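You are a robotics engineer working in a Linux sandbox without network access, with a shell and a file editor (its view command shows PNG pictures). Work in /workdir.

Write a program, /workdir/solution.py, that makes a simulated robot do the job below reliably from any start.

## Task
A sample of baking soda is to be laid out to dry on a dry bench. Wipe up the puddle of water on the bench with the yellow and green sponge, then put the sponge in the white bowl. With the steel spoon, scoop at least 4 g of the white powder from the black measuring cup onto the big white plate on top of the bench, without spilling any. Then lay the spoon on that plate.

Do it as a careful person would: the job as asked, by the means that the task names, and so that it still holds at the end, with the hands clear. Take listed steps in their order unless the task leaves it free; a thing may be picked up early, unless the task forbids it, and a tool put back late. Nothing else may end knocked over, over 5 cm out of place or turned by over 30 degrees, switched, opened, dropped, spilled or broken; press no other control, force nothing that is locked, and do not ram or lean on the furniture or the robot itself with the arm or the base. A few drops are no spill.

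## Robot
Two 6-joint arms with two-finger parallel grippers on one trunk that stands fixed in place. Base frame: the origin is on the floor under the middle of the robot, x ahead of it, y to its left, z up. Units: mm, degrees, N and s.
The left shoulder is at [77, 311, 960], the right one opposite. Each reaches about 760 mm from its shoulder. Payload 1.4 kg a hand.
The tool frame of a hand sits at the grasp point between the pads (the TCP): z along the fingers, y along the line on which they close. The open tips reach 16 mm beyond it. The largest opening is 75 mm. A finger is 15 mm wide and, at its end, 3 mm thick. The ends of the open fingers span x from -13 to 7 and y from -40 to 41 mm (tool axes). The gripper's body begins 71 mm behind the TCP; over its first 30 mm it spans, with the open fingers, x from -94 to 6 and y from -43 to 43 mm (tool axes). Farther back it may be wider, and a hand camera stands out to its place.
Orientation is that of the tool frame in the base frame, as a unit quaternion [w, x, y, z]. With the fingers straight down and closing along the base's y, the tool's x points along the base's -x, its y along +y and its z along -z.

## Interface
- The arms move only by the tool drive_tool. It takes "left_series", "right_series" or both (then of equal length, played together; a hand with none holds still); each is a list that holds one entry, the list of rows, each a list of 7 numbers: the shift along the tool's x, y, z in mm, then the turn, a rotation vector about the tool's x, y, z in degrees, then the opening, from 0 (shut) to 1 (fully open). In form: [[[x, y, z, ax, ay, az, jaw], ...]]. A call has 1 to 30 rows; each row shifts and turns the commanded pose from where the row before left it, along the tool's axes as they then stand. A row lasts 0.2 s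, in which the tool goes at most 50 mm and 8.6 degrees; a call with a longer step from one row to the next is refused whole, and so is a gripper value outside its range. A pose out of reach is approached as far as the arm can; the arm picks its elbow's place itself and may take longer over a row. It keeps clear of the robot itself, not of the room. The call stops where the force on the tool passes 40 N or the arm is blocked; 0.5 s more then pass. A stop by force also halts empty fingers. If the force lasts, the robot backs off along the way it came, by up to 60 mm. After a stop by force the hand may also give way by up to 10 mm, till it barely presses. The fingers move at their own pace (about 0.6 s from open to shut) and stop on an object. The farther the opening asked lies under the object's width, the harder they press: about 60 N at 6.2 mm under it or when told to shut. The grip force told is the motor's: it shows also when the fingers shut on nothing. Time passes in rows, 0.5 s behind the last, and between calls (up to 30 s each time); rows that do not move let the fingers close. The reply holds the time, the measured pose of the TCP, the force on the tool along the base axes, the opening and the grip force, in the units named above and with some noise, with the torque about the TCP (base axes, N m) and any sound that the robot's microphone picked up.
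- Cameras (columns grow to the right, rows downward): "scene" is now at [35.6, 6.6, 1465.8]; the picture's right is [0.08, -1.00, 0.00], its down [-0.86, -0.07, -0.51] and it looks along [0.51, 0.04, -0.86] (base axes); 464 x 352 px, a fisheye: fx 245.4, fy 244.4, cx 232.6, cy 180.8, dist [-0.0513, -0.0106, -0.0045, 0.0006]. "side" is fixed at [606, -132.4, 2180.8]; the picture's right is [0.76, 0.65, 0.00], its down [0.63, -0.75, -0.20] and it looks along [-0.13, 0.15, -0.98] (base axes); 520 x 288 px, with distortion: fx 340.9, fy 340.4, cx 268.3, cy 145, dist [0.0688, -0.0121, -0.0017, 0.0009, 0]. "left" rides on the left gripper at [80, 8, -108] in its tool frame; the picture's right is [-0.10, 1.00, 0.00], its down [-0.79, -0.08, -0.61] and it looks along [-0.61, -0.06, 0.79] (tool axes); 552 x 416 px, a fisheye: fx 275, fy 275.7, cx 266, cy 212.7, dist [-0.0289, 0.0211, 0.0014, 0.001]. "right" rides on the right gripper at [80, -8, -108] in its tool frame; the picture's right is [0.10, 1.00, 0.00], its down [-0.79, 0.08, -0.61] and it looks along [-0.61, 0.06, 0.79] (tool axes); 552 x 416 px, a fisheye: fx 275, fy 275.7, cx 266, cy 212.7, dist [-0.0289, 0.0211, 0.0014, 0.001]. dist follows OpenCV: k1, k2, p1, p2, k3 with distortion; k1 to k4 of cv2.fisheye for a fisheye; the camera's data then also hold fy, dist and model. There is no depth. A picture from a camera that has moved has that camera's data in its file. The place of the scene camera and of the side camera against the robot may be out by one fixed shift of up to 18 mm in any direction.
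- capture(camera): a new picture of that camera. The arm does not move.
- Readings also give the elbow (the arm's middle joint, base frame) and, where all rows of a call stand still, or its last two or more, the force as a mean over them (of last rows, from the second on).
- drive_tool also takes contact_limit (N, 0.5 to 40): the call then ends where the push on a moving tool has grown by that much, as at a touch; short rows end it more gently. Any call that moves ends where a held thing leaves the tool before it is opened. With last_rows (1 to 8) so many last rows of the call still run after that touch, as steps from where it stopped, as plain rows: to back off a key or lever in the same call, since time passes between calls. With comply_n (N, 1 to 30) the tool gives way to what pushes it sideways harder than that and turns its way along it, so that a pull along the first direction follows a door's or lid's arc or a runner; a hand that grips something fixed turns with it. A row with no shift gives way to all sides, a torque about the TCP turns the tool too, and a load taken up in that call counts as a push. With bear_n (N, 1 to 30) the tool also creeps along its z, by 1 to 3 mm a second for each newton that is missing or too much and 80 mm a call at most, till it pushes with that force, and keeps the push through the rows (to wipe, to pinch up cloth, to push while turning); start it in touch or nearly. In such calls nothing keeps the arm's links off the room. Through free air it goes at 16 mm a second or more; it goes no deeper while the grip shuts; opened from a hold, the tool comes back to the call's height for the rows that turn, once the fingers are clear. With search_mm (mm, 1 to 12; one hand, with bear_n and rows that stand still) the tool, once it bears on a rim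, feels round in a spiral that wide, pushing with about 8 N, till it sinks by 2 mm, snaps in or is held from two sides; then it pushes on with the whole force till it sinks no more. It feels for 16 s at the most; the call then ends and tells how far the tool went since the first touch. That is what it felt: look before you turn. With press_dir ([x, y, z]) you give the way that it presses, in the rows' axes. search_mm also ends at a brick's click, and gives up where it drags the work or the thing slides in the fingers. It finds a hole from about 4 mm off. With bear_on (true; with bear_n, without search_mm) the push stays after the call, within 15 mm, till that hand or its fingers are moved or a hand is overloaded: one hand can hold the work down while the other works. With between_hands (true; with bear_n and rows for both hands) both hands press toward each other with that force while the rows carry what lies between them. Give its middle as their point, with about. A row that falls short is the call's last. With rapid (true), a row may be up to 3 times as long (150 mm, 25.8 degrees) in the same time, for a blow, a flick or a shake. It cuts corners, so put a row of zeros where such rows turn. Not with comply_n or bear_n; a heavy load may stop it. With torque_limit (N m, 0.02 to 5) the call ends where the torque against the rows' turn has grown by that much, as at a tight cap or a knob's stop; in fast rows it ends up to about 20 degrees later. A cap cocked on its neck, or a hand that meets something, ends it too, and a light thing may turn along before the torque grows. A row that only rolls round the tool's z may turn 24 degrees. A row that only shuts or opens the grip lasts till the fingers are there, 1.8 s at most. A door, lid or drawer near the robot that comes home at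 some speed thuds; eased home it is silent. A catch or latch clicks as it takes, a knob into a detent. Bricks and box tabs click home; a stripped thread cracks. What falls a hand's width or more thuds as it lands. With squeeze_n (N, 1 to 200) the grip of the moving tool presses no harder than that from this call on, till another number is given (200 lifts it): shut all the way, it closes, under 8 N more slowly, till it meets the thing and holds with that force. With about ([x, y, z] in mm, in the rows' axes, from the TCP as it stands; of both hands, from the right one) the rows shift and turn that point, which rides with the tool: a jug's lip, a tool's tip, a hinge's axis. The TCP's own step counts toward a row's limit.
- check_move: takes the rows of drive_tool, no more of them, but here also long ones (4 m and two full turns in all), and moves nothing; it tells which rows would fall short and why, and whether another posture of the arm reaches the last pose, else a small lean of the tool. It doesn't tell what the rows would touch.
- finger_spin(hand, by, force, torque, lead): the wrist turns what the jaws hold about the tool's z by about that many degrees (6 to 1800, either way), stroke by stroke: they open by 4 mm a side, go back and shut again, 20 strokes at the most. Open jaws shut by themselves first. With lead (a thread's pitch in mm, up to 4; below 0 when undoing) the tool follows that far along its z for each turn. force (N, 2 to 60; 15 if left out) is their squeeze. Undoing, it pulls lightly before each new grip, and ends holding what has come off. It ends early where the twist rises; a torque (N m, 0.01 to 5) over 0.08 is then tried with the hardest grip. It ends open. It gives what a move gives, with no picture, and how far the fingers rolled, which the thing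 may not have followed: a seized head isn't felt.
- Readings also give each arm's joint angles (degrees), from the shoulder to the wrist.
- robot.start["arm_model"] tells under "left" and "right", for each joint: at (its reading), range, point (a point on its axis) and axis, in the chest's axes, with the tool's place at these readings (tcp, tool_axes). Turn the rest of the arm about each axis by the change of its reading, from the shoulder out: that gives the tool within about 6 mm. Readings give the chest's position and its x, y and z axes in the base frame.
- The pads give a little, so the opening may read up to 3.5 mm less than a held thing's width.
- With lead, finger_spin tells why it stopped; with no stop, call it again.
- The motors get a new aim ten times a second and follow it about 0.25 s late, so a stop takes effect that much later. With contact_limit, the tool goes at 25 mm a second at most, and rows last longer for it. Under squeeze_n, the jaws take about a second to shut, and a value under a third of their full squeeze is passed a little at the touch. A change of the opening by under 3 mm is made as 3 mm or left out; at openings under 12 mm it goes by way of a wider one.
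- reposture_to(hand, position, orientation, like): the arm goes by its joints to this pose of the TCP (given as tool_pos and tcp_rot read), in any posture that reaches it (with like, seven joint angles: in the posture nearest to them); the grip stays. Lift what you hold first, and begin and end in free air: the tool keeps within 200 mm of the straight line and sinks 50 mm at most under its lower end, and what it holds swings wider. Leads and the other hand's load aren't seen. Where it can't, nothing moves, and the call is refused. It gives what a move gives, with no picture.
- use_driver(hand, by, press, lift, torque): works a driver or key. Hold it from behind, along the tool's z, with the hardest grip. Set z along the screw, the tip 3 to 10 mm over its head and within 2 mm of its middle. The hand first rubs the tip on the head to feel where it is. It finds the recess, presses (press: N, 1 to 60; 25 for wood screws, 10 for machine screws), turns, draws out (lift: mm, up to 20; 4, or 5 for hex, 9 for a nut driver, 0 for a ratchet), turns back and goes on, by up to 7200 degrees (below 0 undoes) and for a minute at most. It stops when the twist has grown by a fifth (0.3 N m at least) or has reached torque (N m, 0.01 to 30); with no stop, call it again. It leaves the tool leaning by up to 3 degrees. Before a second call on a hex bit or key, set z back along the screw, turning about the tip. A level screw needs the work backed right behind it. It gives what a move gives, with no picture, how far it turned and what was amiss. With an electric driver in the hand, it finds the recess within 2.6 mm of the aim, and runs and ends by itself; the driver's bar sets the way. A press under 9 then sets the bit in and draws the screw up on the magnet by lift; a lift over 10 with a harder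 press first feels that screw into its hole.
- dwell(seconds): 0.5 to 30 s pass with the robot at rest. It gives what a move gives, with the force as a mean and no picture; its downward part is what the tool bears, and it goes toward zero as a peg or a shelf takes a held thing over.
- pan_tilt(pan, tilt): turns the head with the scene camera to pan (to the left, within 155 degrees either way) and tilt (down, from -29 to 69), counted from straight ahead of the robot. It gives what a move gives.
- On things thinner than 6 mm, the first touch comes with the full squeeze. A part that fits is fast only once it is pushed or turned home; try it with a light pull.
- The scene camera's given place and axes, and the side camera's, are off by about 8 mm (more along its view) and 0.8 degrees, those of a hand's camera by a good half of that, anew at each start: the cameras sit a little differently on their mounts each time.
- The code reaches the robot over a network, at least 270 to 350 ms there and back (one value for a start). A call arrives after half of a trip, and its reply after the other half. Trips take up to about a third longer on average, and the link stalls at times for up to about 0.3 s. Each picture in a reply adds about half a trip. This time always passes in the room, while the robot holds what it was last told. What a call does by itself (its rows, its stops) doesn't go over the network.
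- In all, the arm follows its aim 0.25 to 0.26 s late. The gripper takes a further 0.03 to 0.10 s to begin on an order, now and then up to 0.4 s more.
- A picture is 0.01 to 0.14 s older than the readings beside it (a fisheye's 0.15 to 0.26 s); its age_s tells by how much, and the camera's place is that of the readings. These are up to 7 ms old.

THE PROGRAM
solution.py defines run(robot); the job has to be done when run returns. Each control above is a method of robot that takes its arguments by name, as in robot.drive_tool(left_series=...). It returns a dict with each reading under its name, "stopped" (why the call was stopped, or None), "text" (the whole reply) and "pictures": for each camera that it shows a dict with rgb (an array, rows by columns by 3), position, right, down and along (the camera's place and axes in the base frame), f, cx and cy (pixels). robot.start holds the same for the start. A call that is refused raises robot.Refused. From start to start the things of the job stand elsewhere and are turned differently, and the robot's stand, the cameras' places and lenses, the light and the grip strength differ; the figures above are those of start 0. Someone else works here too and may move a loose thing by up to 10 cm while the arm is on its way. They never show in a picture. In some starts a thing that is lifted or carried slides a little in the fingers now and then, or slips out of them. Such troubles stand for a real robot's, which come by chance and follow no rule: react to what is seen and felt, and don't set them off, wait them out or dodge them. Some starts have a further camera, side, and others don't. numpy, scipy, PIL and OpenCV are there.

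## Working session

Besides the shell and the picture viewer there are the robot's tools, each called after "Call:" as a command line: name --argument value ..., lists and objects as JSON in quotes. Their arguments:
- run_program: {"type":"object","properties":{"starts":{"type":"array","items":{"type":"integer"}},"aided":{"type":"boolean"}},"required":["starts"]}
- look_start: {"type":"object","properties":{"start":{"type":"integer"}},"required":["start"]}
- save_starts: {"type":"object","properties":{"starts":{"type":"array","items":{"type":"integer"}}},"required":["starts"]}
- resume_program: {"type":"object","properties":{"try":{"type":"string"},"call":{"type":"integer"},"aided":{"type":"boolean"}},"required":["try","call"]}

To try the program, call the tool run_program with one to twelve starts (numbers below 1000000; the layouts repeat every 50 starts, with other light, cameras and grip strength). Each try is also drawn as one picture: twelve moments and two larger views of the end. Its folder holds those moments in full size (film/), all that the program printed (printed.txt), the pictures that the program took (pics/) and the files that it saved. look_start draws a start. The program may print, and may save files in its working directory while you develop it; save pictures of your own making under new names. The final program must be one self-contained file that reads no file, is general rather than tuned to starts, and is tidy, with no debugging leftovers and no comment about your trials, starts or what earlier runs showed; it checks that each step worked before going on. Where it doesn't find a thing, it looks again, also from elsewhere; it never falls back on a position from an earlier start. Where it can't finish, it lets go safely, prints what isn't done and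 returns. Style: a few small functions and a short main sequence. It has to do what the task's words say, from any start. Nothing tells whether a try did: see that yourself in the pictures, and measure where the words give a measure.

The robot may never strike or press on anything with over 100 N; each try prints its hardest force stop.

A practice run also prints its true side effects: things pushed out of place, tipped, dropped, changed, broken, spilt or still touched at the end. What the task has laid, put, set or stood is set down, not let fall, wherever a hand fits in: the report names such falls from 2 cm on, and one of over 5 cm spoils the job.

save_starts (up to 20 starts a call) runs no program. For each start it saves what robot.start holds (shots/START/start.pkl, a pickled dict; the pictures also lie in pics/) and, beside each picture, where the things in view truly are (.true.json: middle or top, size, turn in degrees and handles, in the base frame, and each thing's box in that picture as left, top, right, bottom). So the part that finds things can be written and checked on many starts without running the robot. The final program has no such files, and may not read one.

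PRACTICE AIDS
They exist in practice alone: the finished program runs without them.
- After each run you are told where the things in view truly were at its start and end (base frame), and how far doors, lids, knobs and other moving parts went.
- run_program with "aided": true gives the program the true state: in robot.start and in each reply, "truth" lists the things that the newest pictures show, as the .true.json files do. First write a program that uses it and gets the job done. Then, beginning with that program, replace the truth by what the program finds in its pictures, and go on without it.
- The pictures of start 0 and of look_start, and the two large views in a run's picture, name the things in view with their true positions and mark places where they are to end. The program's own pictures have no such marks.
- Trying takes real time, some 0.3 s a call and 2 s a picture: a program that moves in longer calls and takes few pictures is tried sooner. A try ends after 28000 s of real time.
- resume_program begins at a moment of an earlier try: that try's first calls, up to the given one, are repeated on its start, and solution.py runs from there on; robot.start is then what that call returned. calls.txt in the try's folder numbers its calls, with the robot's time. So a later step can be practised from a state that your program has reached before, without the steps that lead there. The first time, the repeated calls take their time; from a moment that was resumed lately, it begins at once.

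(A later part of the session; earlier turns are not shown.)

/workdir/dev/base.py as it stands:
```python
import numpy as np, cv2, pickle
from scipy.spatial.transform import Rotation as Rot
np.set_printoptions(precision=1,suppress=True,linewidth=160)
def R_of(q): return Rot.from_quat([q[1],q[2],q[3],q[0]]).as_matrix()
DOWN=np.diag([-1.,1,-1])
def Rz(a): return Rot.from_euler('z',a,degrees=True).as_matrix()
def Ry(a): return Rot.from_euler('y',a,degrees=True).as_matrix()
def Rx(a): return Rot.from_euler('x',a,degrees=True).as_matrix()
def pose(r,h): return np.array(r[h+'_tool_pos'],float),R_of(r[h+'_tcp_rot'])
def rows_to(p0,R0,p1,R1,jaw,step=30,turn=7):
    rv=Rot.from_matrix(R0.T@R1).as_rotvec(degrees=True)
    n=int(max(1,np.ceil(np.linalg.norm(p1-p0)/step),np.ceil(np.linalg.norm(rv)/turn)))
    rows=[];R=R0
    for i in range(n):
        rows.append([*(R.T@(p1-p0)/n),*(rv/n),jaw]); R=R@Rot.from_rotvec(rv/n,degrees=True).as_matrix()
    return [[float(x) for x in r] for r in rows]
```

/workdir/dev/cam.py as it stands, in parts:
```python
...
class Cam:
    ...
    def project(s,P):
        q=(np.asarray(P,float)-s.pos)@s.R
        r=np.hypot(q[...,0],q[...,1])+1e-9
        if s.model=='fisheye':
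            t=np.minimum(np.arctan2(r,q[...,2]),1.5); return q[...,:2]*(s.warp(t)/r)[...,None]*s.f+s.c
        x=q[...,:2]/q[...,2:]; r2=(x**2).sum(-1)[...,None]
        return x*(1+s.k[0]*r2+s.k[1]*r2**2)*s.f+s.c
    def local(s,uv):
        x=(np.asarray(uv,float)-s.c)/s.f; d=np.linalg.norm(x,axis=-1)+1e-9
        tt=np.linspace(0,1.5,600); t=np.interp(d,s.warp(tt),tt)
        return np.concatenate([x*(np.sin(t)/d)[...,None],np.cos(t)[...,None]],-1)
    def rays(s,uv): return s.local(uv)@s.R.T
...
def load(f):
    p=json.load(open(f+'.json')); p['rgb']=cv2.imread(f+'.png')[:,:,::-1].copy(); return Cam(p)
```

View /workdir/out/a.png

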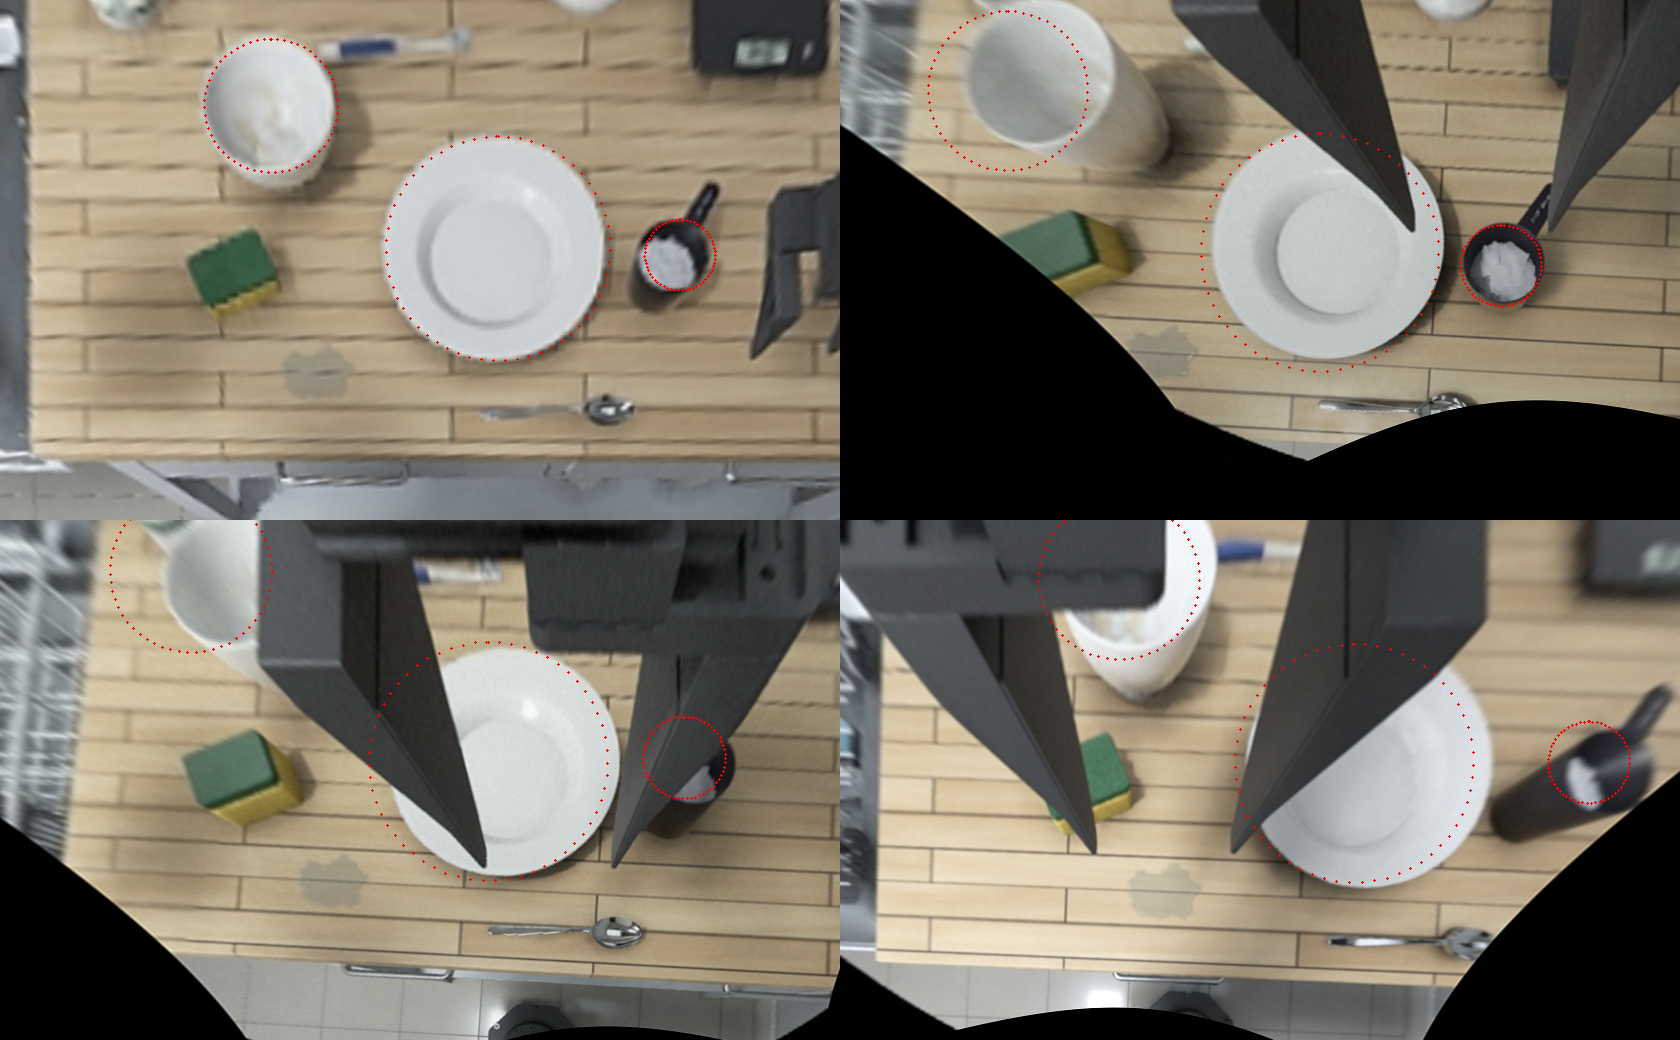

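```bash
cd /workdir; cat > dev/kin.py <<'E'
import numpy as np
from scipy.spatial.transform import Rotation as Rot
from scipy.optimize import least_squares
J=[0,1,3,4,5,6]
class Kin:
    def __init__(s,start,h):
        m=start['arm_model'][h]; c=np.array(start['chest position'])
        s.at=np.array(m['at'])[J]; s.lim=np.array(m['range'])[J]; s.pt=np.array(m['point'])[J]+c; s.ax=np.array(m['axis'])[J]
        s.ax/=np.linalg.norm(s.ax,axis=1)[:,None]
        s.tcp=np.array(m['tcp'])+c; u,_,v=np.linalg.svd(np.array(m['tool_axes']).T); s.R=u@v
    def fk(s,q,full=False):
        R=np.eye(3);t=np.zeros(3);P=[];A=[]
        Rs=Rot.from_rotvec(s.ax*np.radians(q-s.at)[:,None]).as_matrix()
        for i in range(6):
            P.append(R@s.pt[i]+t);A.append(R@s.ax[i])
            t=t+R@(s.pt[i]-Rs[i]@s.pt[i]); R=R@Rs[i]
        if full: return R@s.tcp+t,R@s.R,np.array(P),np.array(A)
        return R@s.tcp+t,R@s.R
    def ik(s,p,R,q0=None,margin=2):
        q=np.array(s.at if q0 is None else q0,float)
        for it in range(60):
            pp,RR,P,A=s.fk(q,True)
            e=np.r_[p-pp,200*Rot.from_matrix(R@RR.T).as_rotvec()]
            if np.linalg.norm(e)<0.05: break
            Jm=np.vstack([np.cross(A,pp-P).T,200*A.T])
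            d=np.degrees(np.linalg.solve(Jm.T@Jm+100*np.eye(6),Jm.T@e)); d*=min(1,25/np.abs(d).max())
            q=np.clip(q+d,s.lim[:,0]+margin,s.lim[:,1]-margin)
        return q,np.linalg.norm(e)
E
cat dev/base.py dev/kin.py > solution.py; cat >> solution.py <<'E'
def run(robot):
    r=robot.start
    K={h:Kin(r,h) for h in ['left','right']}
    log=[('start',r)]
    def go(h,p,R,jaw=1):
        nonlocal r
        p0,R0=pose(r,h)
        rows=rows_to(p0,R0,np.array(p,float),R,jaw)
        for i in range(0,len(rows),30):
            r=robot.drive_tool(**{h+'_series':[rows[i:i+30]]})
    def cap(c):
        x=robot.capture(camera=c); log.append((c,{k:v for k,v in r.items() if k!='pictures'},x['pictures'][c]))
    go('right',[250,-420,1000],DOWN); go('left',[250,440,1000],DOWN)
    r=robot.pan_tilt(pan=0,tilt=55)
    cap('scene')
    rng=np.random.default_rng(1)
    for h,sg in (('right',-1),('left',1)):
        n=0
        while n<(22 if h=='right' else 10):
            p=np.array([rng.uniform(300,560),sg*rng.uniform(0,330),rng.uniform(900,980) if h=='right' else rng.uniform(930,980)])
            R=Ry(rng.uniform(-35,5))@Rx(rng.uniform(-25,25))@Rz(-sg*rng.uniform(-10,110))@DOWN
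            q,e=K[h].ik(p,R,margin=5)
            if e>1: continue
            go(h,p,R); cap(h); n+=1
        go(h,[250,sg*420,1000],DOWN)
    pickle.dump(log,open('log.pkl','wb'))
E
```

```text
(no output)
```

Call:
run_program --starts '[0,1,5,16]' --aided true

```text
start 0: the program ran to its end; ended at 108 s after 70 calls; force stops 0; side effects: sponge was laid on the spill, not wiped over it; picture: runs/005_start0/film.png
truly, at the start (base frame, mm): sponge middle [492.0, 246.0, 816.0]; used cereal bowl middle [648.0, 190.0, 834.0], turned -105.0 degrees; spoon middle [330.0, -150.0, 809.0], turned -90.0 degrees; measuring cup middle [515.0, -290.0, 828.0], turned -31.0 degrees; dinner plate middle [520.0, -70.0, 812.0], turned -90.0 degrees; cutlery basket middle [446.0, 746.0, 833.0], turned 0.0 degrees
truly, at the end (base frame, mm): sponge middle [492.0, 246.0, 816.0]; used cereal bowl middle [648.0, 190.0, 834.0], turned -105.0 degrees; spoon middle [330.0, -150.0, 809.0], turned -90.0 degrees; measuring cup middle [515.0, -290.0, 828.0], turned -31.0 degrees; dinner plate middle [520.0, -70.0, 812.0], turned -90.0 degrees; used mug middle [400.0, -718.0, 847.0], turned -90.0 degrees; right bench drawer middle [490.0, -513.0, 674.0], slid to 0.0 (shut 0.0, open 420.0); cutlery basket middle [446.0, 746.0, 833.0], turned 0.0 degrees
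truly, parts that move: right bench drawer slides from 0 (shut) to 420 (open) mm: 0 at the start, 0 to 0 on the way, 0 at the end; kitchen scale tare button slides from 0 (shut) to 2 (open) mm: -0 at the start, -0 to -0 on the way, -0 at the end; left bench drawer slides from 0 (shut) to 420 (open) mm: 0 at the start, 0 to 0 on the way, 0 at the end; spray bottle trigger turns from 0 (shut) to 20 (open) degrees: -0 at the start, -0 to -0 on the way, -0 at the end

start 1: the program ran to its end; ended at 111 s after 70 calls; force stops 0; side effects: sponge was laid on the spill, not wiped over it; picture: runs/005_start1/film.png
truly, at the start (base frame, mm): sponge middle [437.0, 258.0, 816.0]; used cereal bowl middle [620.0, 230.0, 834.0], turned -90.0 degrees; spoon middle [297.0, -143.0, 809.0], turned 94.0 degrees; measuring cup middle [429.0, -215.0, 828.0], turned -141.0 degrees; dinner plate middle [470.0, 30.0, 812.0], turned -90.0 degrees; left bench drawer middle [440.0, 232.0, 674.0], slid to 0.0 (shut 0.0, open 420.0); toothbrush middle [735.0, 150.0, 808.0], turned -85.0 degrees
truly, at the end (base frame, mm): sponge middle [437.0, 258.0, 816.0]; used cereal bowl middle [620.0, 230.0, 834.0], turned -90.0 degrees; spoon middle [297.0, -143.0, 809.0], turned 94.0 degrees; measuring cup middle [429.0, -215.0, 828.0], turned -141.0 degrees; dinner plate middle [470.0, 30.0, 812.0], turned -90.0 degrees; used mug middle [350.0, -618.0, 847.0], turned -90.0 degrees; right bench drawer middle [440.0, -413.0, 674.0], slid to 0.0 (shut 0.0, open 420.0); left bench drawer middle [440.0, 232.0, 674.0], slid to 0.0 (shut 0.0, open 420.0)
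truly, parts that move: left bench drawer slides from 0 (shut) to 420 (open) mm: 0 at the start, 0 to 0 on the way, 0 at the end; right bench drawer slides from 0 (shut) to 420 (open) mm: 0 at the start, 0 to 0 on the way, 0 at the end; kitchen scale tare button slides from 0 (shut) to 2 (open) mm: -0 at the start, -0 to -0 on the way, -0 at the end; spray bottle trigger turns from 0 (shut) to 20 (open) degrees: -0 at the start, -0 to -0 on the way, -0 at the end

start 5: the program ran to its end; ended at 114 s after 70 calls; force stops 0; side effects: sponge was laid on the spill, not wiped over it; picture: runs/005_start5/film.png
truly, at the start (base frame, mm): sponge middle [552.0, 188.0, 816.0]; used cereal bowl middle [716.0, 229.0, 834.0], turned -102.0 degrees; spoon middle [370.0, -75.0, 809.0], turned -85.0 degrees; measuring cup middle [488.0, -218.0, 828.0], turned 2.0 degrees; dinner plate middle [570.0, -20.0, 812.0], turned -90.0 degrees; cutlery basket middle [496.0, 796.0, 833.0], turned 0.0 degrees
truly, at the end (base frame, mm): sponge middle [552.0, 188.0, 816.0]; used cereal bowl middle [716.0, 229.0, 834.0], turned -102.0 degrees; spoon middle [370.0, -75.0, 809.0], turned -85.0 degrees; measuring cup middle [488.0, -218.0, 828.0], turned 2.0 degrees; dinner plate middle [570.0, -20.0, 812.0], turned -90.0 degrees; used mug middle [450.0, -668.0, 847.0], turned -90.0 degrees; right bench drawer middle [540.0, -463.0, 674.0], slid to 0.0 (shut 0.0, open 420.0)
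truly, parts that move: right bench drawer slides from 0 (shut) to 420 (open) mm: 0 at the start, 0 to 0 on the way, 0 at the end; kitchen scale tare button slides from 0 (shut) to 2 (open) mm: -0 at the start, -0 to -0 on the way, -0 at the end; left bench drawer slides from 0 (shut) to 420 (open) mm: 0 at the start, 0 to 0 on the way, 0 at the end; spray bottle trigger turns from 0 (shut) to 20 (open) degrees: -0 at the start, -0 to -0 on the way, -0 at the end

start 16: the program ran to its end; ended at 111 s after 70 calls; force stops 0; side effects: sponge was laid on the spill, not wiped over it; picture: runs/005_start16/film.png
truly, at the start (base frame, mm): sponge middle [518.0, 200.0, 816.0]; used cereal bowl middle [670.0, 130.0, 834.0], turned -90.0 degrees; spoon middle [320.0, -75.0, 809.0], turned -101.0 degrees; measuring cup middle [515.0, -302.0, 828.0], turned 70.0 degrees; dinner plate middle [520.0, -70.0, 812.0], turned -90.0 degrees; cutlery basket middle [446.0, 746.0, 833.0], turned 0.0 degrees
truly, at the end (base frame, mm): sponge middle [518.0, 200.0, 816.0]; used cereal bowl middle [670.0, 130.0, 834.0], turned -90.0 degrees; spoon middle [320.0, -75.0, 809.0], turned -101.0 degrees; measuring cup middle [515.0, -302.0, 828.0], turned 70.0 degrees; dinner plate middle [520.0, -70.0, 812.0], turned -90.0 degrees; used mug middle [400.0, -718.0, 847.0], turned -90.0 degrees; right bench drawer middle [490.0, -513.0, 674.0], slid to 0.0 (shut 0.0, open 420.0); cutlery basket middle [446.0, 746.0, 833.0], turned 0.0 degrees
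truly, parts that move: right bench drawer slides from 0 (shut) to 420 (open) mm: 0 at the start, 0 to 0 on the way, 0 at the end; kitchen scale tare button slides from 0 (shut) to 2 (open) mm: -0 at the start, -0 to -0 on the way, -0 at the end; left bench drawer slides from 0 (shut) to 420 (open) mm: 0 at the start, 0 to 0 on the way, 0 at the end; spray bottle trigger turns from 0 (shut) to 20 (open) degrees: -0 at the start, -0 to -0 on the way, -0 at the end
```

```bash
cd /workdir; cat > dev/seam.py <<'E'
import numpy as np, cv2
from scipy import ndimage as ndi
def woodness(rgb):
    f=cv2.GaussianBlur(rgb.astype(np.float32),(0,0),1.0)+4
    rb=np.log(f[...,0]/f[...,2]); rg=np.log(f[...,0]/f[...,1])
    return (rb>0.14)&(rb<0.85)&(rg>0.03)&(rg<0.35)&(f[...,0]>45)
def seams(cam,sig=1.1,thr=0.02):
    g=np.log(cam.rgb.astype(np.float32).mean(2)+8)
    D=lambda a,b: ndi.gaussian_filter(g,sig,order=(b,a))
    gx,gy,xx,xy,yy=D(1,0),D(0,1),D(2,0),D(1,1),D(0,2)
    lam=(xx+yy)/2+np.hypot((xx-yy)/2,xy); a=0.5*np.arctan2(2*xy,xx-yy); nx,ny=np.cos(a),np.sin(a)
    t=-(gx*nx+gy*ny)/np.maximum(lam,1e-6)
    v,u=np.nonzero((lam>thr)&(np.abs(t*nx)<0.55)&(np.abs(t*ny)<0.55))
    n=np.stack([nx[v,u],ny[v,u]],1); p=np.stack([u,v],1)+n*t[v,u,None]
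    w=woodness(cam.rgb); ok=np.ones(len(p),bool)
    for s in (-4,4):
        q=p+s*n; ok&=ndi.map_coordinates(w,q[:,::-1].T,order=0,cval=False)
    p,n=p[ok],n[ok]
    return p,np.stack([-n[:,1],n[:,0]],1)
E
python3 - <<'E'
import sys,pickle; sys.path.insert(0,'dev')
from cam import *; from seam import *
ims=[]
for st,ks in ((0,[1,2,5]),(1,[1,8,28])):
  L=pickle.load(open(f'runs/005_start{st}/log.pkl','rb'))
  for k in ks:
    c=Cam(L[k][2]); p,t=seams(c)
    im=np.zeros((416,552,3),np.uint8); im[:c.rgb.shape[0],:c.rgb.shape[1]]=c.rgb
    q=np.round(p).astype(int); im[q[:,1],q[:,0]]=(255,0,0); ims.append(im); print(len(p))
cv2.imwrite('out/a.png',np.vstack([np.hstack(ims[:3]),np.hstack(ims[3:])])[:,:,::-1])
E
```

```text
2945
4459
2705
3147
2776
3760
```

View /workdir/out/a.png

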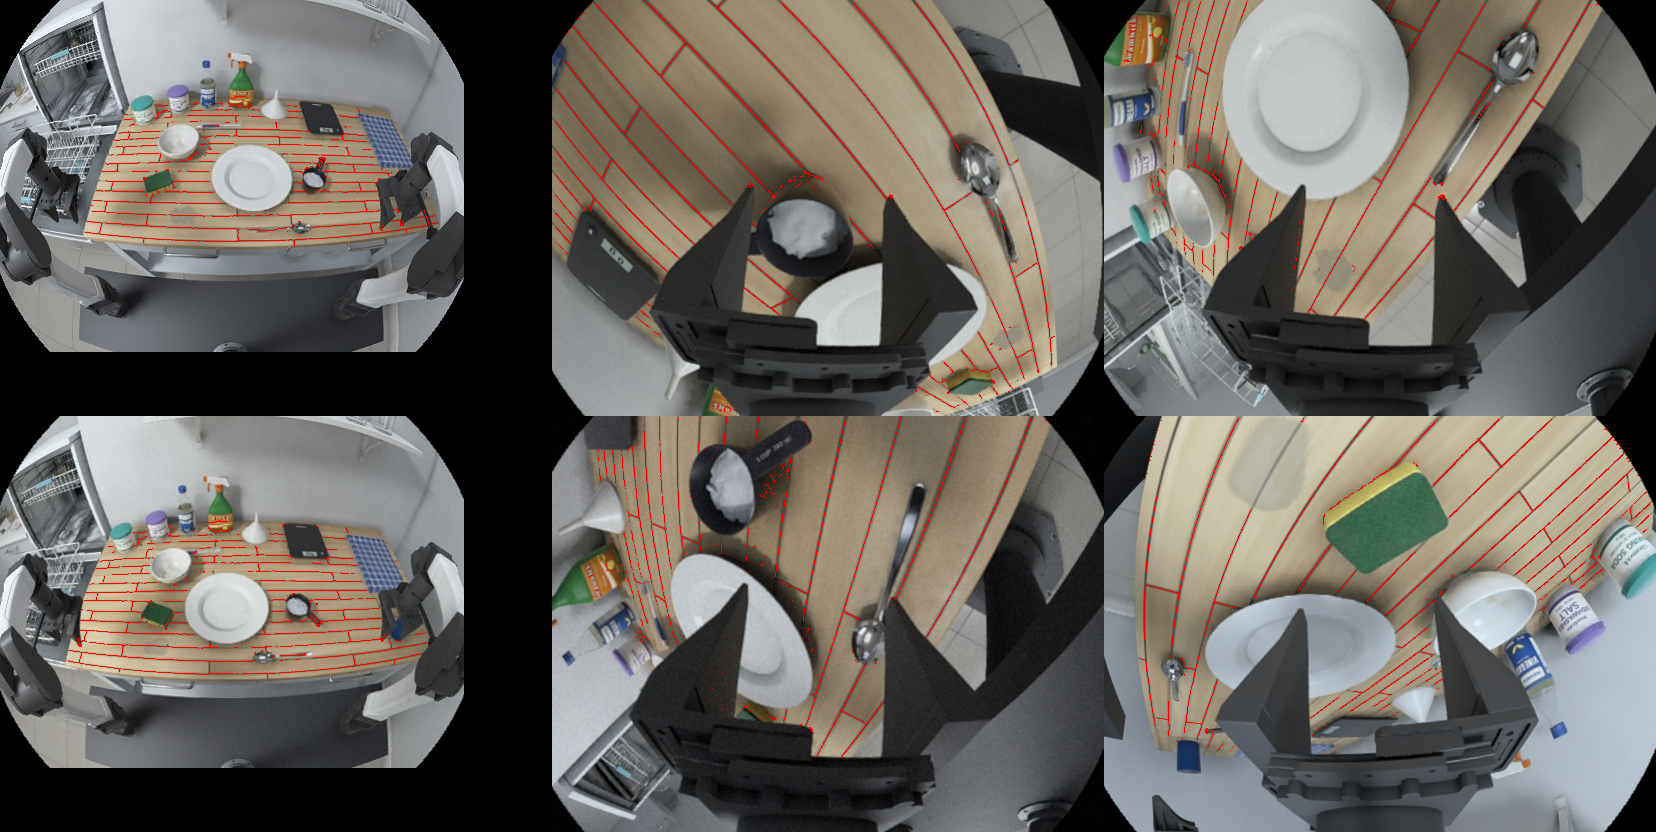

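```bash
cd /workdir; cat > dev/loc.py <<'E'
import numpy as np, cv2, copy
from scipy import ndimage as ndi
from scipy.spatial import cKDTree
from scipy.spatial.transform import Rotation as Rot
from seam import *
Z=800.
def rv(v): return Rot.from_rotvec(v).as_matrix()
class Marks:
    def __init__(s,cam):
        p,t=seams(cam); a=cam.local(p); n=np.cross(a,cam.local(p+t)); n/=np.linalg.norm(n,axis=1)[:,None]
        ok=(a@cam.R.T)[:,2]<-0.35
        s.a,s.n=a[ok],n[ok]
def level(R,m):
    for w in (0.2,0.12,0.08,0.06,0.05,0.05):
        n=m.n@R.T; A=[];b=[];W=[]
        d=m.a@R.T; t=np.cross(n,[0,0,1]); ax=(np.abs(t[:,1])>np.abs(t[:,0])).astype(int)
        e=np.eye(3)[ax]; r=(n*e).sum(1); Jm=np.cross(n,e); wt=1/(1+(r/w)**2)**2
        R=rv(-np.linalg.solve((Jm.T*wt)@Jm+0.3*np.eye(3),(Jm.T*wt)@r))@R
    return R
def ground(pos,R,m):
    d=m.a@R.T; P=pos+d*((Z-pos[2])/d[:,2])[:,None]
    t=np.cross(m.n@R.T,[0,0,1]); t/=np.linalg.norm(t,axis=1)[:,None]
    return P,np.abs(t[:,1])>0.98,np.abs(t[:,0])>0.96
def make_map(P,lg,cr):
    h=ndi.gaussian_filter1d(np.histogram(P[lg,0],np.arange(0,1200,0.5))[0].astype(float),3)
    k=np.nonzero((h==ndi.maximum_filter1d(h,61))&(h>0.12*h.max()))[0]
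    xs=np.array([np.median(P[lg,0][np.abs(P[lg,0]-x)<3]) for x in k*0.5])
    js=[]
    for a,b in zip(xs[:-1],xs[1:]):
        y=np.sort(P[cr&(P[:,0]>a+4)&(P[:,0]<b-4),1])
        for g in np.split(y,np.nonzero(np.diff(y)>4)[0]+1):
            if len(g)>=4 and g[-1]-g[0]<8: js.append(((a+b)/2,np.median(g)))
    return xs,np.array(js)
def resid(P,lg,cr,xs,js):
    i=np.abs(P[:,:1]-xs).argmin(1); rx=P[:,0]-xs[i]
    dy=P[:,1:2]-js[:,1]; dy=np.where(np.abs(P[:,:1]-js[:,0])<20,dy,999); j=np.abs(dy).argmin(1); ry=dy[np.arange(len(P)),j]
    return np.where(lg,rx,np.where(cr,ry,999)),i,j
def jac(pos,P,lg):
    v=P-pos; e=np.where(lg[:,None],[1.,0,0],[0,1.,0]); g=e.copy(); g[:,2]=-(v*e).sum(1)/v[:,2]
    return np.hstack([g,np.cross(v,g)]),np.linalg.norm(g,axis=1)*np.linalg.norm(v,axis=1)/275
def locate(pos,R,m,xs,js):
    R=level(R,m); best=(-1,)
    grid=np.arange(-200,1400.); near=np.exp(-(np.abs(grid[:,None]-xs).min(1)/2)**2/2)
    for pitch in np.radians(np.arange(-2,2.1,1)):
      R1=rv([0,pitch,0])@R
      for dz in range(-24,25,3):
        p=pos+[0,0,dz]; P,lg,cr=ground(p,R1,m); x=P[lg,0]
        h=np.bincount(np.clip(np.round(x+200).astype(int),0,1599),minlength=1600)
        sc=np.correlate(near,h[25:-25],'valid'); k=sc.argmax()
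        if sc[k]>best[0]: best=(sc[k],p+[k-25,0,0],R1)
    _,p,R=best
    P,lg,cr=ground(p,R,m); dys=np.arange(-25,26.)
    sc=[np.exp(-(resid(P[cr]+[0,d,0],lg[cr],cr[cr],xs,js)[0]/2.5)**2).sum() for d in dys]
    p=p+[0,dys[np.argmax(sc)],0]
    for w in (4,3,2,1.5,1,1,1):
        P,lg,cr=ground(p,R,m); r,i,j=resid(P,lg,cr,xs,js); Jm,s=jac(p,P,lg)
        wt=1/s**2/(1+(r/s/w)**2)**2
        d=-np.linalg.solve((Jm.T*wt)@Jm+np.diag([.01]*3+[100]*3),(Jm.T*wt)@r); p=p+d[:3]; R=rv(d[3:])@R
    g=np.abs(r/s)<1
    return p,R,((g&lg).sum()/lg.sum(),(g&cr).sum(),cr.sum())
E
cat > dev/study.py <<'E'
import sys,pickle,time; sys.path.insert(0,'dev')
from cam import *; from loc import *; from base import *
out={}
for st,off in ((0,(0,0)),(1,(-50,100)),(5,(50,50)),(16,(0,0))):
  L=pickle.load(open(f'runs/005_start{st}/log.pkl','rb'))
  c=Cam(L[1][2]); m=Marks(c); R=level(c.R,m); print('scene rot',Rot.from_matrix(R@c.R.T).as_rotvec(degrees=True))
  xs,js=make_map(*ground(c.pos,R,m)); print(xs-off[0],len(js))
  res=[(c.pos,R,m)]
  for k in range(2,len(L)):
    c=Cam(L[k][2]); t=time.time(); m=Marks(c); p,R,q=locate(c.pos,c.R,m,xs,js); res.append((p,R,m))
    if st==0 and k%2: print(L[k][0],p-c.pos,Rot.from_matrix(R@c.R.T).as_rotvec(degrees=True),np.round(q,2),round(time.time()-t,2))
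  out[st]=(xs,js,res)
pickle.dump(out,open('out/study.pkl','wb'))
E
python3 dev/study.py
```

```text
scene rot [-0.3  0.6 -0.1]
[291.2 331.7 375.  418.2 459.2 499.4 545.7 584.7 626.  674.4 714.4 754.1 838.6] 24
right [-8.3  1.2  1.5] [-1.7 -1.6  2.4] [  0.7  39.  127. ] 0.04
right [-6.2  8.5 -1.3] [-0.9 -1.6  2.7] [  0.8 105.  245. ] 0.04
right [-4.3  5.5 -2.4] [-0.  -1.9  3.1] [  0.7 116.  212. ] 0.04
right [-6.5  5.6 -1.5] [-0.7 -1.4  3.2] [  0.7 121.  279. ] 0.04
right [-6.6 -0.9 -9.7] [ 0.3 -2.5  3. ] [  0.8 104.  187. ] 0.04
right [-5.2 10.   6.7] [-2.1 -1.6  2.8] [  0.5 130.  295. ] 0.04
right [-12.6   1.9   0.1] [-1.2 -0.   2.4] [  0.7  52.  191. ] 0.04
right [-16.3   4.5  -2.2] [-1.1 -1.2  2.9] [  0.6 100.  300. ] 0.05
right [-10.3   0.2  -4.2] [-0.8 -1.5  3.2] [  0.7 113.  182. ] 0.04
right [-6.9  3.  -4. ] [-0.7 -0.6  2.7] [  0.9 118.  202. ] 0.04
right [-14.1   2.3  -2.9] [-0.2 -1.3  3.1] [  0.6 215.  342. ] 0.05
left [-16.    1.9 -13.6] [-1.2  1.4  1.9] [  0.6  95.  285. ] 0.04
left [-6.6 -3.1 -7.4] [-0.1  0.1  2.1] [  0.7 198.  285. ] 0.05
left [-10.5   0.  -13.6] [ 0.1 -0.2  2. ] [  0.7  90.  182. ] 0.04
left [-13.1  -5.6  -4.8] [-0.6  0.9  2.3] [  0.7  94.  238. ] 0.04
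left [-5.  -6.  -4.1] [0.2 1.3 2.1] [  0.7 158.  269. ] 0.05
scene rot [-0.   1.1 -0.6]
[280.9 320.7 363.8 406.4 446.1 485.7 530.9 569.5 610.6 654.5 696.5 733.1 815.6] 25
scene rot [ 0.3 -0.9  0.4]
[313.5 354.6 401.4 442.5 484.9 525.7 575.1 614.6 660.3 707.1 749.1 788.4 839. ] 23
scene rot [-0.4  0.1  0.3]
[305.3 344.7 390.2 434.  475.2 515.  562.7 601.3 645.5 688.9 731.9 772.5 819.6 860.  899.2] 26
```

```bash
cd /workdir; cat > dev/study2.py <<'E'
import sys,pickle,time; sys.path.insert(0,'dev')
from cam import *; from loc import *; from base import *
out=pickle.load(open('out/study.pkl','rb'))
offs={0:(0,0),1:(-50,100),5:(50,50),16:(0,0)}
def ba(V,xs,js,pri,iters=6):
    for it in range(iters):
        nm=len(xs)+len(js); H=np.eye(nm)*1e-3; g=np.zeros(nm); keep=[]
        for (p,R,m),(p0,w0) in zip(V,pri):
            P,lg,cr=ground(p,R,m); r,i,j=resid(P,lg,cr,xs,js); Jm,s=jac(p,P,lg); wt=1/s**2/(1+(r/s/0.8)**2)**2
            k=np.where(lg,i,len(xs)+j); A=(Jm.T*wt)@Jm+np.diag([w0]*3+[1]*3); b=(Jm.T*wt)@r+np.r_[w0*(p-p0),0,0,0]
            B=np.zeros((nm,6)); np.add.at(B,k,-Jm*wt[:,None]); Ai=np.linalg.inv(A)
            H+=np.diag(np.bincount(k,wt,nm))-B@Ai@B.T; g+=-np.bincount(k,wt*r,nm)-B@Ai@b; keep.append((Ai,B,b))
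        dm=-np.linalg.solve(H,g); xs=xs+dm[:len(xs)]; js=js.copy(); js[:,1]+=dm[len(xs):]
        for n,(Ai,B,b) in enumerate(keep):
            d=-Ai@(b+B.T@dm); V[n]=(V[n][0]+d[:3],rv(d[3:])@V[n][1],V[n][2])
    return V,xs,js
xs,js,V=out[16]
Ls={st:pickle.load(open(f'runs/005_start{st}/log.pkl','rb')) for st in offs}
pri=[(Cam(l[2]).pos,0.02) for l in Ls[16][1:]]
for rep in range(3):
    V,xs,js=ba(V,xs,js,pri)
    G=[ground(*v) for v in V[1:]]; near=[np.linalg.norm(g[0]-v[0],axis=1)<450 for g,v in zip(G,V[1:])]
    P=np.vstack([g[0][n] for g,n in zip(G,near)]); lg=np.concatenate([g[1][n] for g,n in zip(G,near)]); cr=np.concatenate([g[2][n] for g,n in zip(G,near)])
    jj=[]
    for a,b in zip(xs[:-1],xs[1:]):
        y=P[cr&(P[:,0]>a+4)&(P[:,0]<b-4),1]; h=ndi.gaussian_filter1d(np.histogram(y,np.arange(-1000,1000,0.5))[0].astype(float),2)
        for k in np.nonzero((h==ndi.maximum_filter1d(h,61))&(h>4))[0]: jj.append(((a+b)/2,-1000+k*.5+.25))
    js=np.array(jj+[j for j in js if np.min(np.abs(np.array(jj)-j).sum(1))>15])
    V=[V[0]]+[(*locate(v[0],v[1],v[2],xs,js)[:2],v[2]) for v in V[1:]]
V=[];pri=[];idx=[]
for st,o in offs.items():
    for k in range(1,len(Ls[st])):
        c=Cam(Ls[st][k][2]); m=out[st][2][k-1][2]; p0=c.pos-[*o,0]
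        p,R,q=locate(p0,c.R,m,xs,js)
        if q[0]<0.7 or q[1]<40: print('bad',st,k,q)
        V.append((p,R,m)); pri.append((p0,0.02)); idx.append((st,k))
V,xs,js=ba(V,xs,js,pri)
print(xs,len(js))
pickle.dump((xs,js,{i:(v[0]+[*offs[i[0]],0],v[1]) for i,v in zip(idx,V)}),open('out/gt.pkl','wb'))
for st in offs:
  for h in ('scene','right','left'):
    E=np.array([np.r_[v[0]-p[0],Rot.from_matrix(v[1]@Cam(Ls[st][i[1]][2]).R.T).as_rotvec(degrees=True)] for i,v,p in zip(idx,V,pri) if i[0]==st and Ls[st][i[1]][0]==h])
    print(st,h,E.mean(0),E.std(0))
E
python3 dev/study2.py
```

```text
bad 16 5 (np.float64(0.5349206349206349), np.int64(74), np.int64(233))
bad 16 7 (np.float64(0.48696145124716556), np.int64(27), np.int64(189))
bad 16 24 (np.float64(0.9787234042553191), np.int64(27), np.int64(51))
[299.5 340.7 382.7 423.2 464.6 506.1 547.  588.2 630.  670.7 712.4 753.3 795.5 835.6 876.8] 43
0 scene [ 13.5  -5.3 -16.9  -0.4   0.5  -0.1] [0. 0. 0. 0. 0. 0.]
0 right [-1.   1.9 -6.1 -0.7 -1.1  2.9] [4.2 4.4 3.2 0.7 0.7 0.3]
0 left [ -2.2 -13.8 -13.2  -0.3   0.9   2.1] [4.2 6.7 2.7 0.6 0.5 0.2]
1 scene [ 12.7   7.6 -11.5   0.3   0.3  -0.4] [0. 0. 0. 0. 0. 0.]
1 right [  9.8   3.4 -13.2   0.7   3.7   0.9] [3.8 5.5 5.1 1.3 0.6 0.6]
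1 left [-9.4 -6.6 -5.6 -1.1 -3.5 -0.3] [3.5 2.1 3.4 1.  0.5 0.1]
5 scene [  8.6   6.9 -18.2  -0.4   0.1  -0.1] [0. 0. 0. 0. 0. 0.]
5 right [-6.1  7.6  1.3  0.3 -4.   2.4] [4.8 4.5 5.2 0.9 0.7 0.4]
5 left [  5.1 -13.7  -9.7   2.1  -1.8  -0.7] [2.7 3.7 2.2 0.4 0.7 0.3]
16 scene [  5.6  -1.5 -15.   -0.3   0.5   0.4] [0. 0. 0. 0. 0. 0.]
16 right [-7.9  4.5 -8.   1.4 -0.8 -2.4] [6.5 6.1 4.4 0.5 1.4 0.3]
16 left [13.8 -4.9 -9.4  2.   7.4  1.3] [9.4 8.5 7.8 2.1 0.8 0.3]
```

```bash
cd /workdir; cat > dev/study3.py <<'E'
import sys,pickle,time; sys.path.insert(0,'dev')
from cam import *; from loc import *; from base import *
from scipy.optimize import least_squares
xs,js,gt=pickle.load(open('out/gt.pkl','rb'))
T={0:((520,-70),(515,-290,-31)),1:((470,30),(429,-215,-141)),5:((570,-20),(488,-218,2)),16:((520,-70),(515,-302,70))}
def edges(c,cx,cy,z,r,w,sign):
    a=np.linspace(0,2*np.pi,90,endpoint=False); rr=np.arange(r-w,r+w,0.4)
    P=np.stack([cx+np.cos(a)[:,None]*rr,cy+np.sin(a)[:,None]*rr,np.full((90,len(rr)),z)],-1); uv=c.project(P).astype(np.float32)
    im=cv2.remap(c.rgb.astype(np.float32),uv[...,0],uv[...,1],cv2.INTER_CUBIC); f=im[...,2] if sign<0 else im[...,0]
    g=sign*ndi.gaussian_filter1d(f,2,axis=1,order=1); k=g.argmax(1); out=im[:,-3]; inn=im[:,2]
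    ok=(out[:,0]>1.25*out[:,2])&(out[:,0]>70)&((inn[:,2]>110) if sign<0 else (inn[:,0]<70))&(inn[:,0]<1.15*inn[:,2])
    return uv[np.arange(90),k][ok]
for st in T:
  L=pickle.load(open(f'runs/005_start{st}/log.pkl','rb'))
  pl,cu=T[st]; cc=(cu[0]-29.5*np.cos(np.radians(cu[2])),cu[1]-29.5*np.sin(np.radians(cu[2])))
  for name,x0,sign in (('plate',[*pl,825,135],-1),('cup',[*cc,855,40.5],1)):
    x=np.array(x0,float)
    for w in (12,6,4):
      O=[];D=[]
      for k in range(2,24):
        c=Cam(L[k][2]); c.pos,c.R=gt[st,k]
        if np.linalg.norm(c.pos-x[:3])>350: continue
        uv=edges(c,*x,w,sign); D.append(c.rays(uv)); O.append(np.tile(c.pos,(len(uv),1)))
      O=np.vstack(O);D=np.vstack(D)
      f=lambda x:np.linalg.norm((O+D*((x[2]-O[:,2])/D[:,2])[:,None])[:,:2]-x[:2],axis=1)-x[3]
      x=least_squares(f,x,loss='cauchy',f_scale=0.5).x
    print(st,name,np.round(x0,1),x-x0,len(O),np.median(np.abs(f(x))).round(2))
E
python3 dev/study3.py
```

```text
0 plate [520 -70 825 135] [-4.9 -1.3 -0.9 -5.7] 766 0.38
0 cup [ 489.7 -274.8  855.    40.5] [-2.5  6.9 -2.6 -0.9] 584 0.03
1 plate [470  30 825 135] [-4.8 -1.2 -0.8 -5.7] 394 0.35
1 cup [ 451.9 -196.4  855.    40.5] [-5.1  7.4 -2.8 -0.9] 744 0.03
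5 plate [570 -20 825 135] [-5.  -1.3 -0.5 -5.8] 639 0.41
5 cup [ 458.5 -219.   855.    40.5] [ 1.   6.8 -2.7 -0.8] 572 0.05
16 plate [520 -70 825 135] [-4.9 -1.2 -0.7 -5.8] 816 0.4
16 cup [ 504.9 -329.7  855.    40.5] [-4.3 11.  -2.4 -0.9] 528 0.02
```

```bash
cd /workdir; cat > dev/study4.py <<'E'
import sys,pickle,time; sys.path.insert(0,'dev')
from cam import *; from loc import *; from base import *; from kin import *
xs,js,gt=pickle.load(open('out/gt.pkl','rb'))
PL={0:(520,-70),1:(470,30),5:(570,-20),16:(520,-70)}
def data(st,h,scale):
    L=pickle.load(open(f'runs/005_start{st}/log.pkl','rb')); K=Kin(L[0][1],h); D=[]
    for k in range(2,len(L)):
        if L[k][0]!=h or (st,k) in ((16,5),(16,7)): continue
        c=Cam(L[k][2]); p,R=gt[st,k]; o=np.array([*PL[st],800.]); p=o+(p-(o+[-4.9,-1.2,0]))*scale
        q=np.array(L[k][1][h+'_joint angles'])[J]; tp,tR,P,A=K.fk(q,True); rp,rR=pose(L[k][1],h)
        e=np.r_[p-c.pos,Rot.from_matrix(R@c.R.T).as_rotvec()]
        Jq=np.vstack([np.cross(A,c.pos-P).T,A.T]); Jc=np.block([[c.R,np.zeros((3,3))],[np.zeros((3,3)),c.R]])
        # gravity torque, unit masses
        coms=[(P[1]+P[2])/2,(P[2]+P[3])/2,(P[3]+P[4])/2,P[5],(P[5]+tp)/2]; ms=[1.0,0.9,0.4,0.4,0.7]; first=[1,2,3,4,5]
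        tau=np.array([sum(m*np.cross(cm-P[j],[0,0,-9.81])@A[j] for cm,m,f in zip(coms,ms,first) if j<=f) for j in range(6)])/1000
        D.append((e,Jq,Jc,tau,q,np.linalg.norm(tp-rp)))
    return D
W=np.r_[[1.]*3,[300.]*3]
for scale in (1.0,1.02,1.03,1.04,1.05):
 for grav in (0,1):
  tot=[]
  for st in PL:
    for h in ('right',):
      D=data(st,h,scale)
      A=np.vstack([np.hstack([d[1],d[2],d[1]*d[3]*grav])*W[:,None] for d in D]); b=np.concatenate([d[0]*W for d in D])
      pr=1/np.r_[[np.radians(3)]*6,[5]*3,[np.radians(.6)]*3,[np.radians(2)]*6]
      x=np.linalg.solve(A.T@A+np.diag(pr**2),A.T@b); r=(b-A@x).reshape(-1,6)/W; r[:,3:]=np.degrees(r[:,3:]); tot.append(r)
      if scale==1.03:
        np.set_printoptions(precision=2); print(st,h,'off',np.degrees(x[:6]),'cam',x[6:9],np.degrees(x[9:12]),'grav',np.degrees(x[12:]),'res',r.std(0))
  print(scale,grav,np.vstack(tot).std(0).round(2).tolist())
print(max(d[5] for d in D),np.array([d[3] for d in D]).std(0))
E
python3 dev/study4.py
```

```text
1.0 0 [4.06, 5.24, 1.91, 0.29, 0.24, 0.16]
1.0 1 [3.82, 5.22, 1.53, 0.29, 0.27, 0.17]
1.02 0 [2.68, 3.69, 1.79, 0.28, 0.23, 0.16]
1.02 1 [2.55, 3.72, 1.41, 0.27, 0.21, 0.17]
0 right off [ 0.77 -0.38  1.55 -2.43  0.44 -2.4 ] cam [-0.91 -0.46 -7.36] [ 0.33  0.26 -0.06] grav [0. 0. 0. 0. 0. 0.] res [1.65 2.05 1.11 0.28 0.22 0.14]
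1 right off [-1.61  2.06 -2.58  3.9  -3.   -1.79] cam [-0.36  1.32 10.08] [-0.59 -0.29 -0.17] grav [0. 0. 0. 0. 0. 0.] res [1.74 4.7  2.45 0.26 0.21 0.17]
5 right off [ 1.73 -1.51  3.23 -5.44  2.07 -1.12] cam [ -0.79   4.34 -16.43] [-0.67  0.55  0.26] grav [0. 0. 0. 0. 0. 0.] res [2.16 3.39 2.34 0.31 0.29 0.17]
16 right off [-0.09 -0.17  1.19 -1.33 -0.43  2.68] cam [ 3.19  1.17 -6.8 ] [-0.33 -0.07  0.02] grav [0. 0. 0. 0. 0. 0.] res [1.09 1.54 0.61 0.21 0.16 0.14]
1.03 0 [2.16, 3.21, 1.83, 0.27, 0.23, 0.16]
0 right off [ 0.78 -0.75  2.5  -2.66  0.51 -2.34] cam [-0.95 -0.55 -7.32] [ 0.43  0.3  -0.02] grav [ 0.    0.03 -0.17  0.38  0.4  -2.02] res [1.66 2.12 0.94 0.26 0.18 0.15]
1 right off [-1.6   2.65 -7.47  3.91 -3.   -1.73] cam [-0.41  0.82 10.33] [-0.4  -0.28 -0.19] grav [ 0.   -0.08  0.94 -0.09  0.5  -1.58] res [1.45 4.71 1.78 0.3  0.17 0.16]
5 right off [ 1.75 -2.43  5.84 -5.65  2.16 -1.07] cam [ -0.94   4.18 -16.01] [-0.62  0.61  0.31] grav [ 0.    0.09 -0.49  0.54  0.31 -1.09] res [2.23 3.51 1.79 0.31 0.27 0.19]
16 right off [-0.06 -0.51  0.36 -1.43 -0.39  2.73] cam [ 3.01  0.75 -6.3 ] [-0.21 -0.04  0.02] grav [ 0.    0.02  0.16  0.31  0.4  -0.84] res [1.05 1.54 0.6  0.18 0.09 0.14]
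1.03 1 [2.06, 3.25, 1.4, 0.27, 0.19, 0.17]
1.04 0 [1.87, 3.05, 1.93, 0.27, 0.23, 0.16]
1.04 1 [1.78, 3.11, 1.42, 0.27, 0.18, 0.17]
1.05 0 [1.95, 3.27, 2.08, 0.27, 0.23, 0.17]
1.05 1 [1.81, 3.33, 1.47, 0.28, 0.18, 0.17]
0.8752344067790035 [0.   1.91 0.31 0.31 0.2  0.04]
```

```bash
cd /workdir; cat > dev/study5.py <<'E'
exec(open('dev/study4.py').read().split('for scale in')[0])
for st in (1,5):
    L=pickle.load(open(f'runs/005_start{st}/log.pkl','rb'))
    for k in range(2,24,1 if st==1 else 2):
        h='right';c=Cam(L[k][2]); p,R=gt[st,k]; o=np.array([*PL[st],800.]); p=o+(p-(o+[-4.9,-1.2,0]))*1.04
        rp,rR=pose(L[k][1],h); dR=R@c.R.T; tp=p+dR@(rp-c.pos)
        print(st,np.round(np.array(L[k][1][h+'_joint angles'])[J]),'tcp',rp.round(),tp-rp,Rot.from_matrix(dR).as_rotvec(degrees=True))
E
python3 dev/study5.py
```

```text
1 [  5.  35.  76.  73.  98. -35.] tcp [ 434. -314.  916.] [ 4.6  2.6 -3.2] [ 3.2  2.7 -0.4]
1 [ 23.  24.  91.  30.  91. -36.] tcp [ 514. -135.  935.] [  4.4  -4.  -10.3] [0.3 3.5 1.6]
1 [ 21.  14. 105.  51. 113. -18.] tcp [ 389. -256.  924.] [ 4.6  0.6 -7.3] [1.4 3.9 0.9]
1 [ 50.  10. 104.  51. 109. -59.] tcp [352. -92. 957.] [  3.4  -6.7 -12.9] [-1.1  4.4  0.9]
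1 [ 20.  35.  75.  53. 113. -86.] tcp [ 551. -233.  951.] [  1.2   0.2 -14.3] [1.6 4.5 1.3]
1 [ 39.  43.  53.  78.  89. -61.] tcp [436. -41. 946.] [ 1.9 -6.2 -6.8] [0.2 4.2 0.3]
1 [ 43. -17. 137.  32. 106. -56.] tcp [ 312. -174.  934.] [  3.   -2.6 -13. ] [-0.7  3.9  1.8]
1 [ 36.  34.  63.  70.  98. -46.] tcp [451. -84. 972.] [ 2.1 -2.9 -8.8] [0.2 4.1 1.1]
1 [ 23.   8. 107.  69. 105. -62.] tcp [ 338. -269.  952.] [ 0.3  4.2 -6.6] [ 2.3  4.  -0. ]
1 [38. 26. 75. 67. 77. -7.] tcp [351. -32. 971.] [ 7.  -6.9 -3.2] [-0.1  3.3  0.3]
1 [39. 30. 72. 62. 80. 15.] tcp [368.  -1. 953.] [ 8.6 -9.3 -4.8] [-0.5  3.3  0.4]
1 [ 26.  25.  93.  28.  97. -79.] tcp [ 533. -136.  938.] [  1.6  -0.3 -15. ] [0.3 4.1 2.1]
1 [ -3.  26.  78.  50.  75. -19.] tcp [ 515. -293.  960.] [ 3.8  2.6 -2.8] [2.4 2.2 1.2]
1 [ 40.  40.  65.  54. 120.  -2.] tcp [481. -60. 935.] [  8.7  -8.3 -10.3] [-1.   4.2  1.2]
1 [ 20.   6. 109.  57.  86. -21.] tcp [ 330. -205.  930.] [ 3.8  1.2 -2.4] [1.5 3.2 0.5]
1 [12. 35. 62. 61. 91. -4.] tcp [ 523. -210.  967.] [ 3.7 -1.2 -4.7] [1.5 3.1 1.3]
1 [ 35.  58.  41.  62. 118. -47.] tcp [562. -82. 918.] [  6.   -7.8 -14.7] [-0.1  4.6  1.2]
1 [ 34.  45.  55.  62.  94. -13.] tcp [480. -42. 921.] [ 4.5 -5.6 -8.3] [-0.1  3.8  1.2]
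1 [  8.  17.  92.  52.  95. -26.] tcp [ 452. -279.  956.] [ 3.7  2.9 -6.2] [2.1 3.1 1.2]
1 [ 52.  21.  95.  56. 113.  -7.] tcp [329. -68. 924.] [ 7.9 -8.1 -8. ] [-1.4  4.   0.5]
1 [ 24.  40.  66.  65. 110.  18.] tcp [ 477. -166.  913.] [ 5.1 -5.6 -4.7] [0.7 4.  0.6]
1 [ 6. 30. 80. 66. 89. -1.] tcp [ 433. -259.  917.] [ 5.1  0.7 -1.5] [2.3 2.8 0.2]
5 [  6.  35.  76.  73.  99. -35.] tcp [ 432. -314.  915.] [-0.7  0.1 12.2] [-0.1 -3.7  2.8]
5 [ 21.  14. 105.  51. 113. -18.] tcp [ 390. -256.  924.] [-6.2  7.4 15.9] [ 0.2 -3.6  2.8]
5 [ 20.  36.  75.  52. 114. -87.] tcp [ 549. -234.  944.] [-4.4 10.2 21.9] [-0.6 -2.9  2.2]
5 [ 44. -18. 136.  32. 106. -55.] tcp [ 310. -171.  937.] [-6.6  4.7 22.1] [ 0.8 -3.7  2. ]
5 [ 23.   8. 107.  69. 105. -62.] tcp [ 340. -268.  951.] [ 2.9  7.5 15.5] [ 0.8 -3.4  3. ]
5 [38. 30. 72. 62. 80. 15.] tcp [371.  -1. 954.] [-6.1  2.7 10.8] [ 1.6 -5.3  2.2]
5 [ -3.  26.  79.  49.  76. -18.] tcp [ 515. -294.  957.] [-8.6 -4.1 12. ] [-1.9 -4.6  2.2]
5 [ 20.   5. 110.  56.  86. -21.] tcp [ 329. -205.  928.] [-1.9  1.  12.8] [ 0.3 -4.7  2.8]
5 [ 34.  57.  41.  62. 118. -48.] tcp [561. -84. 922.] [-9.3  7.5 19.1] [ 0.2 -3.   1.9]
5 [  8.  17.  91.  52.  95. -26.] tcp [ 454. -277.  958.] [-6.6  0.7 16.2] [-0.9 -4.   2.5]
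5 [ 24.  40.  66.  65. 110.  18.] tcp [ 479. -166.  910.] [-9.5  9.2 12.8] [ 0.2 -4.   2.8]
```

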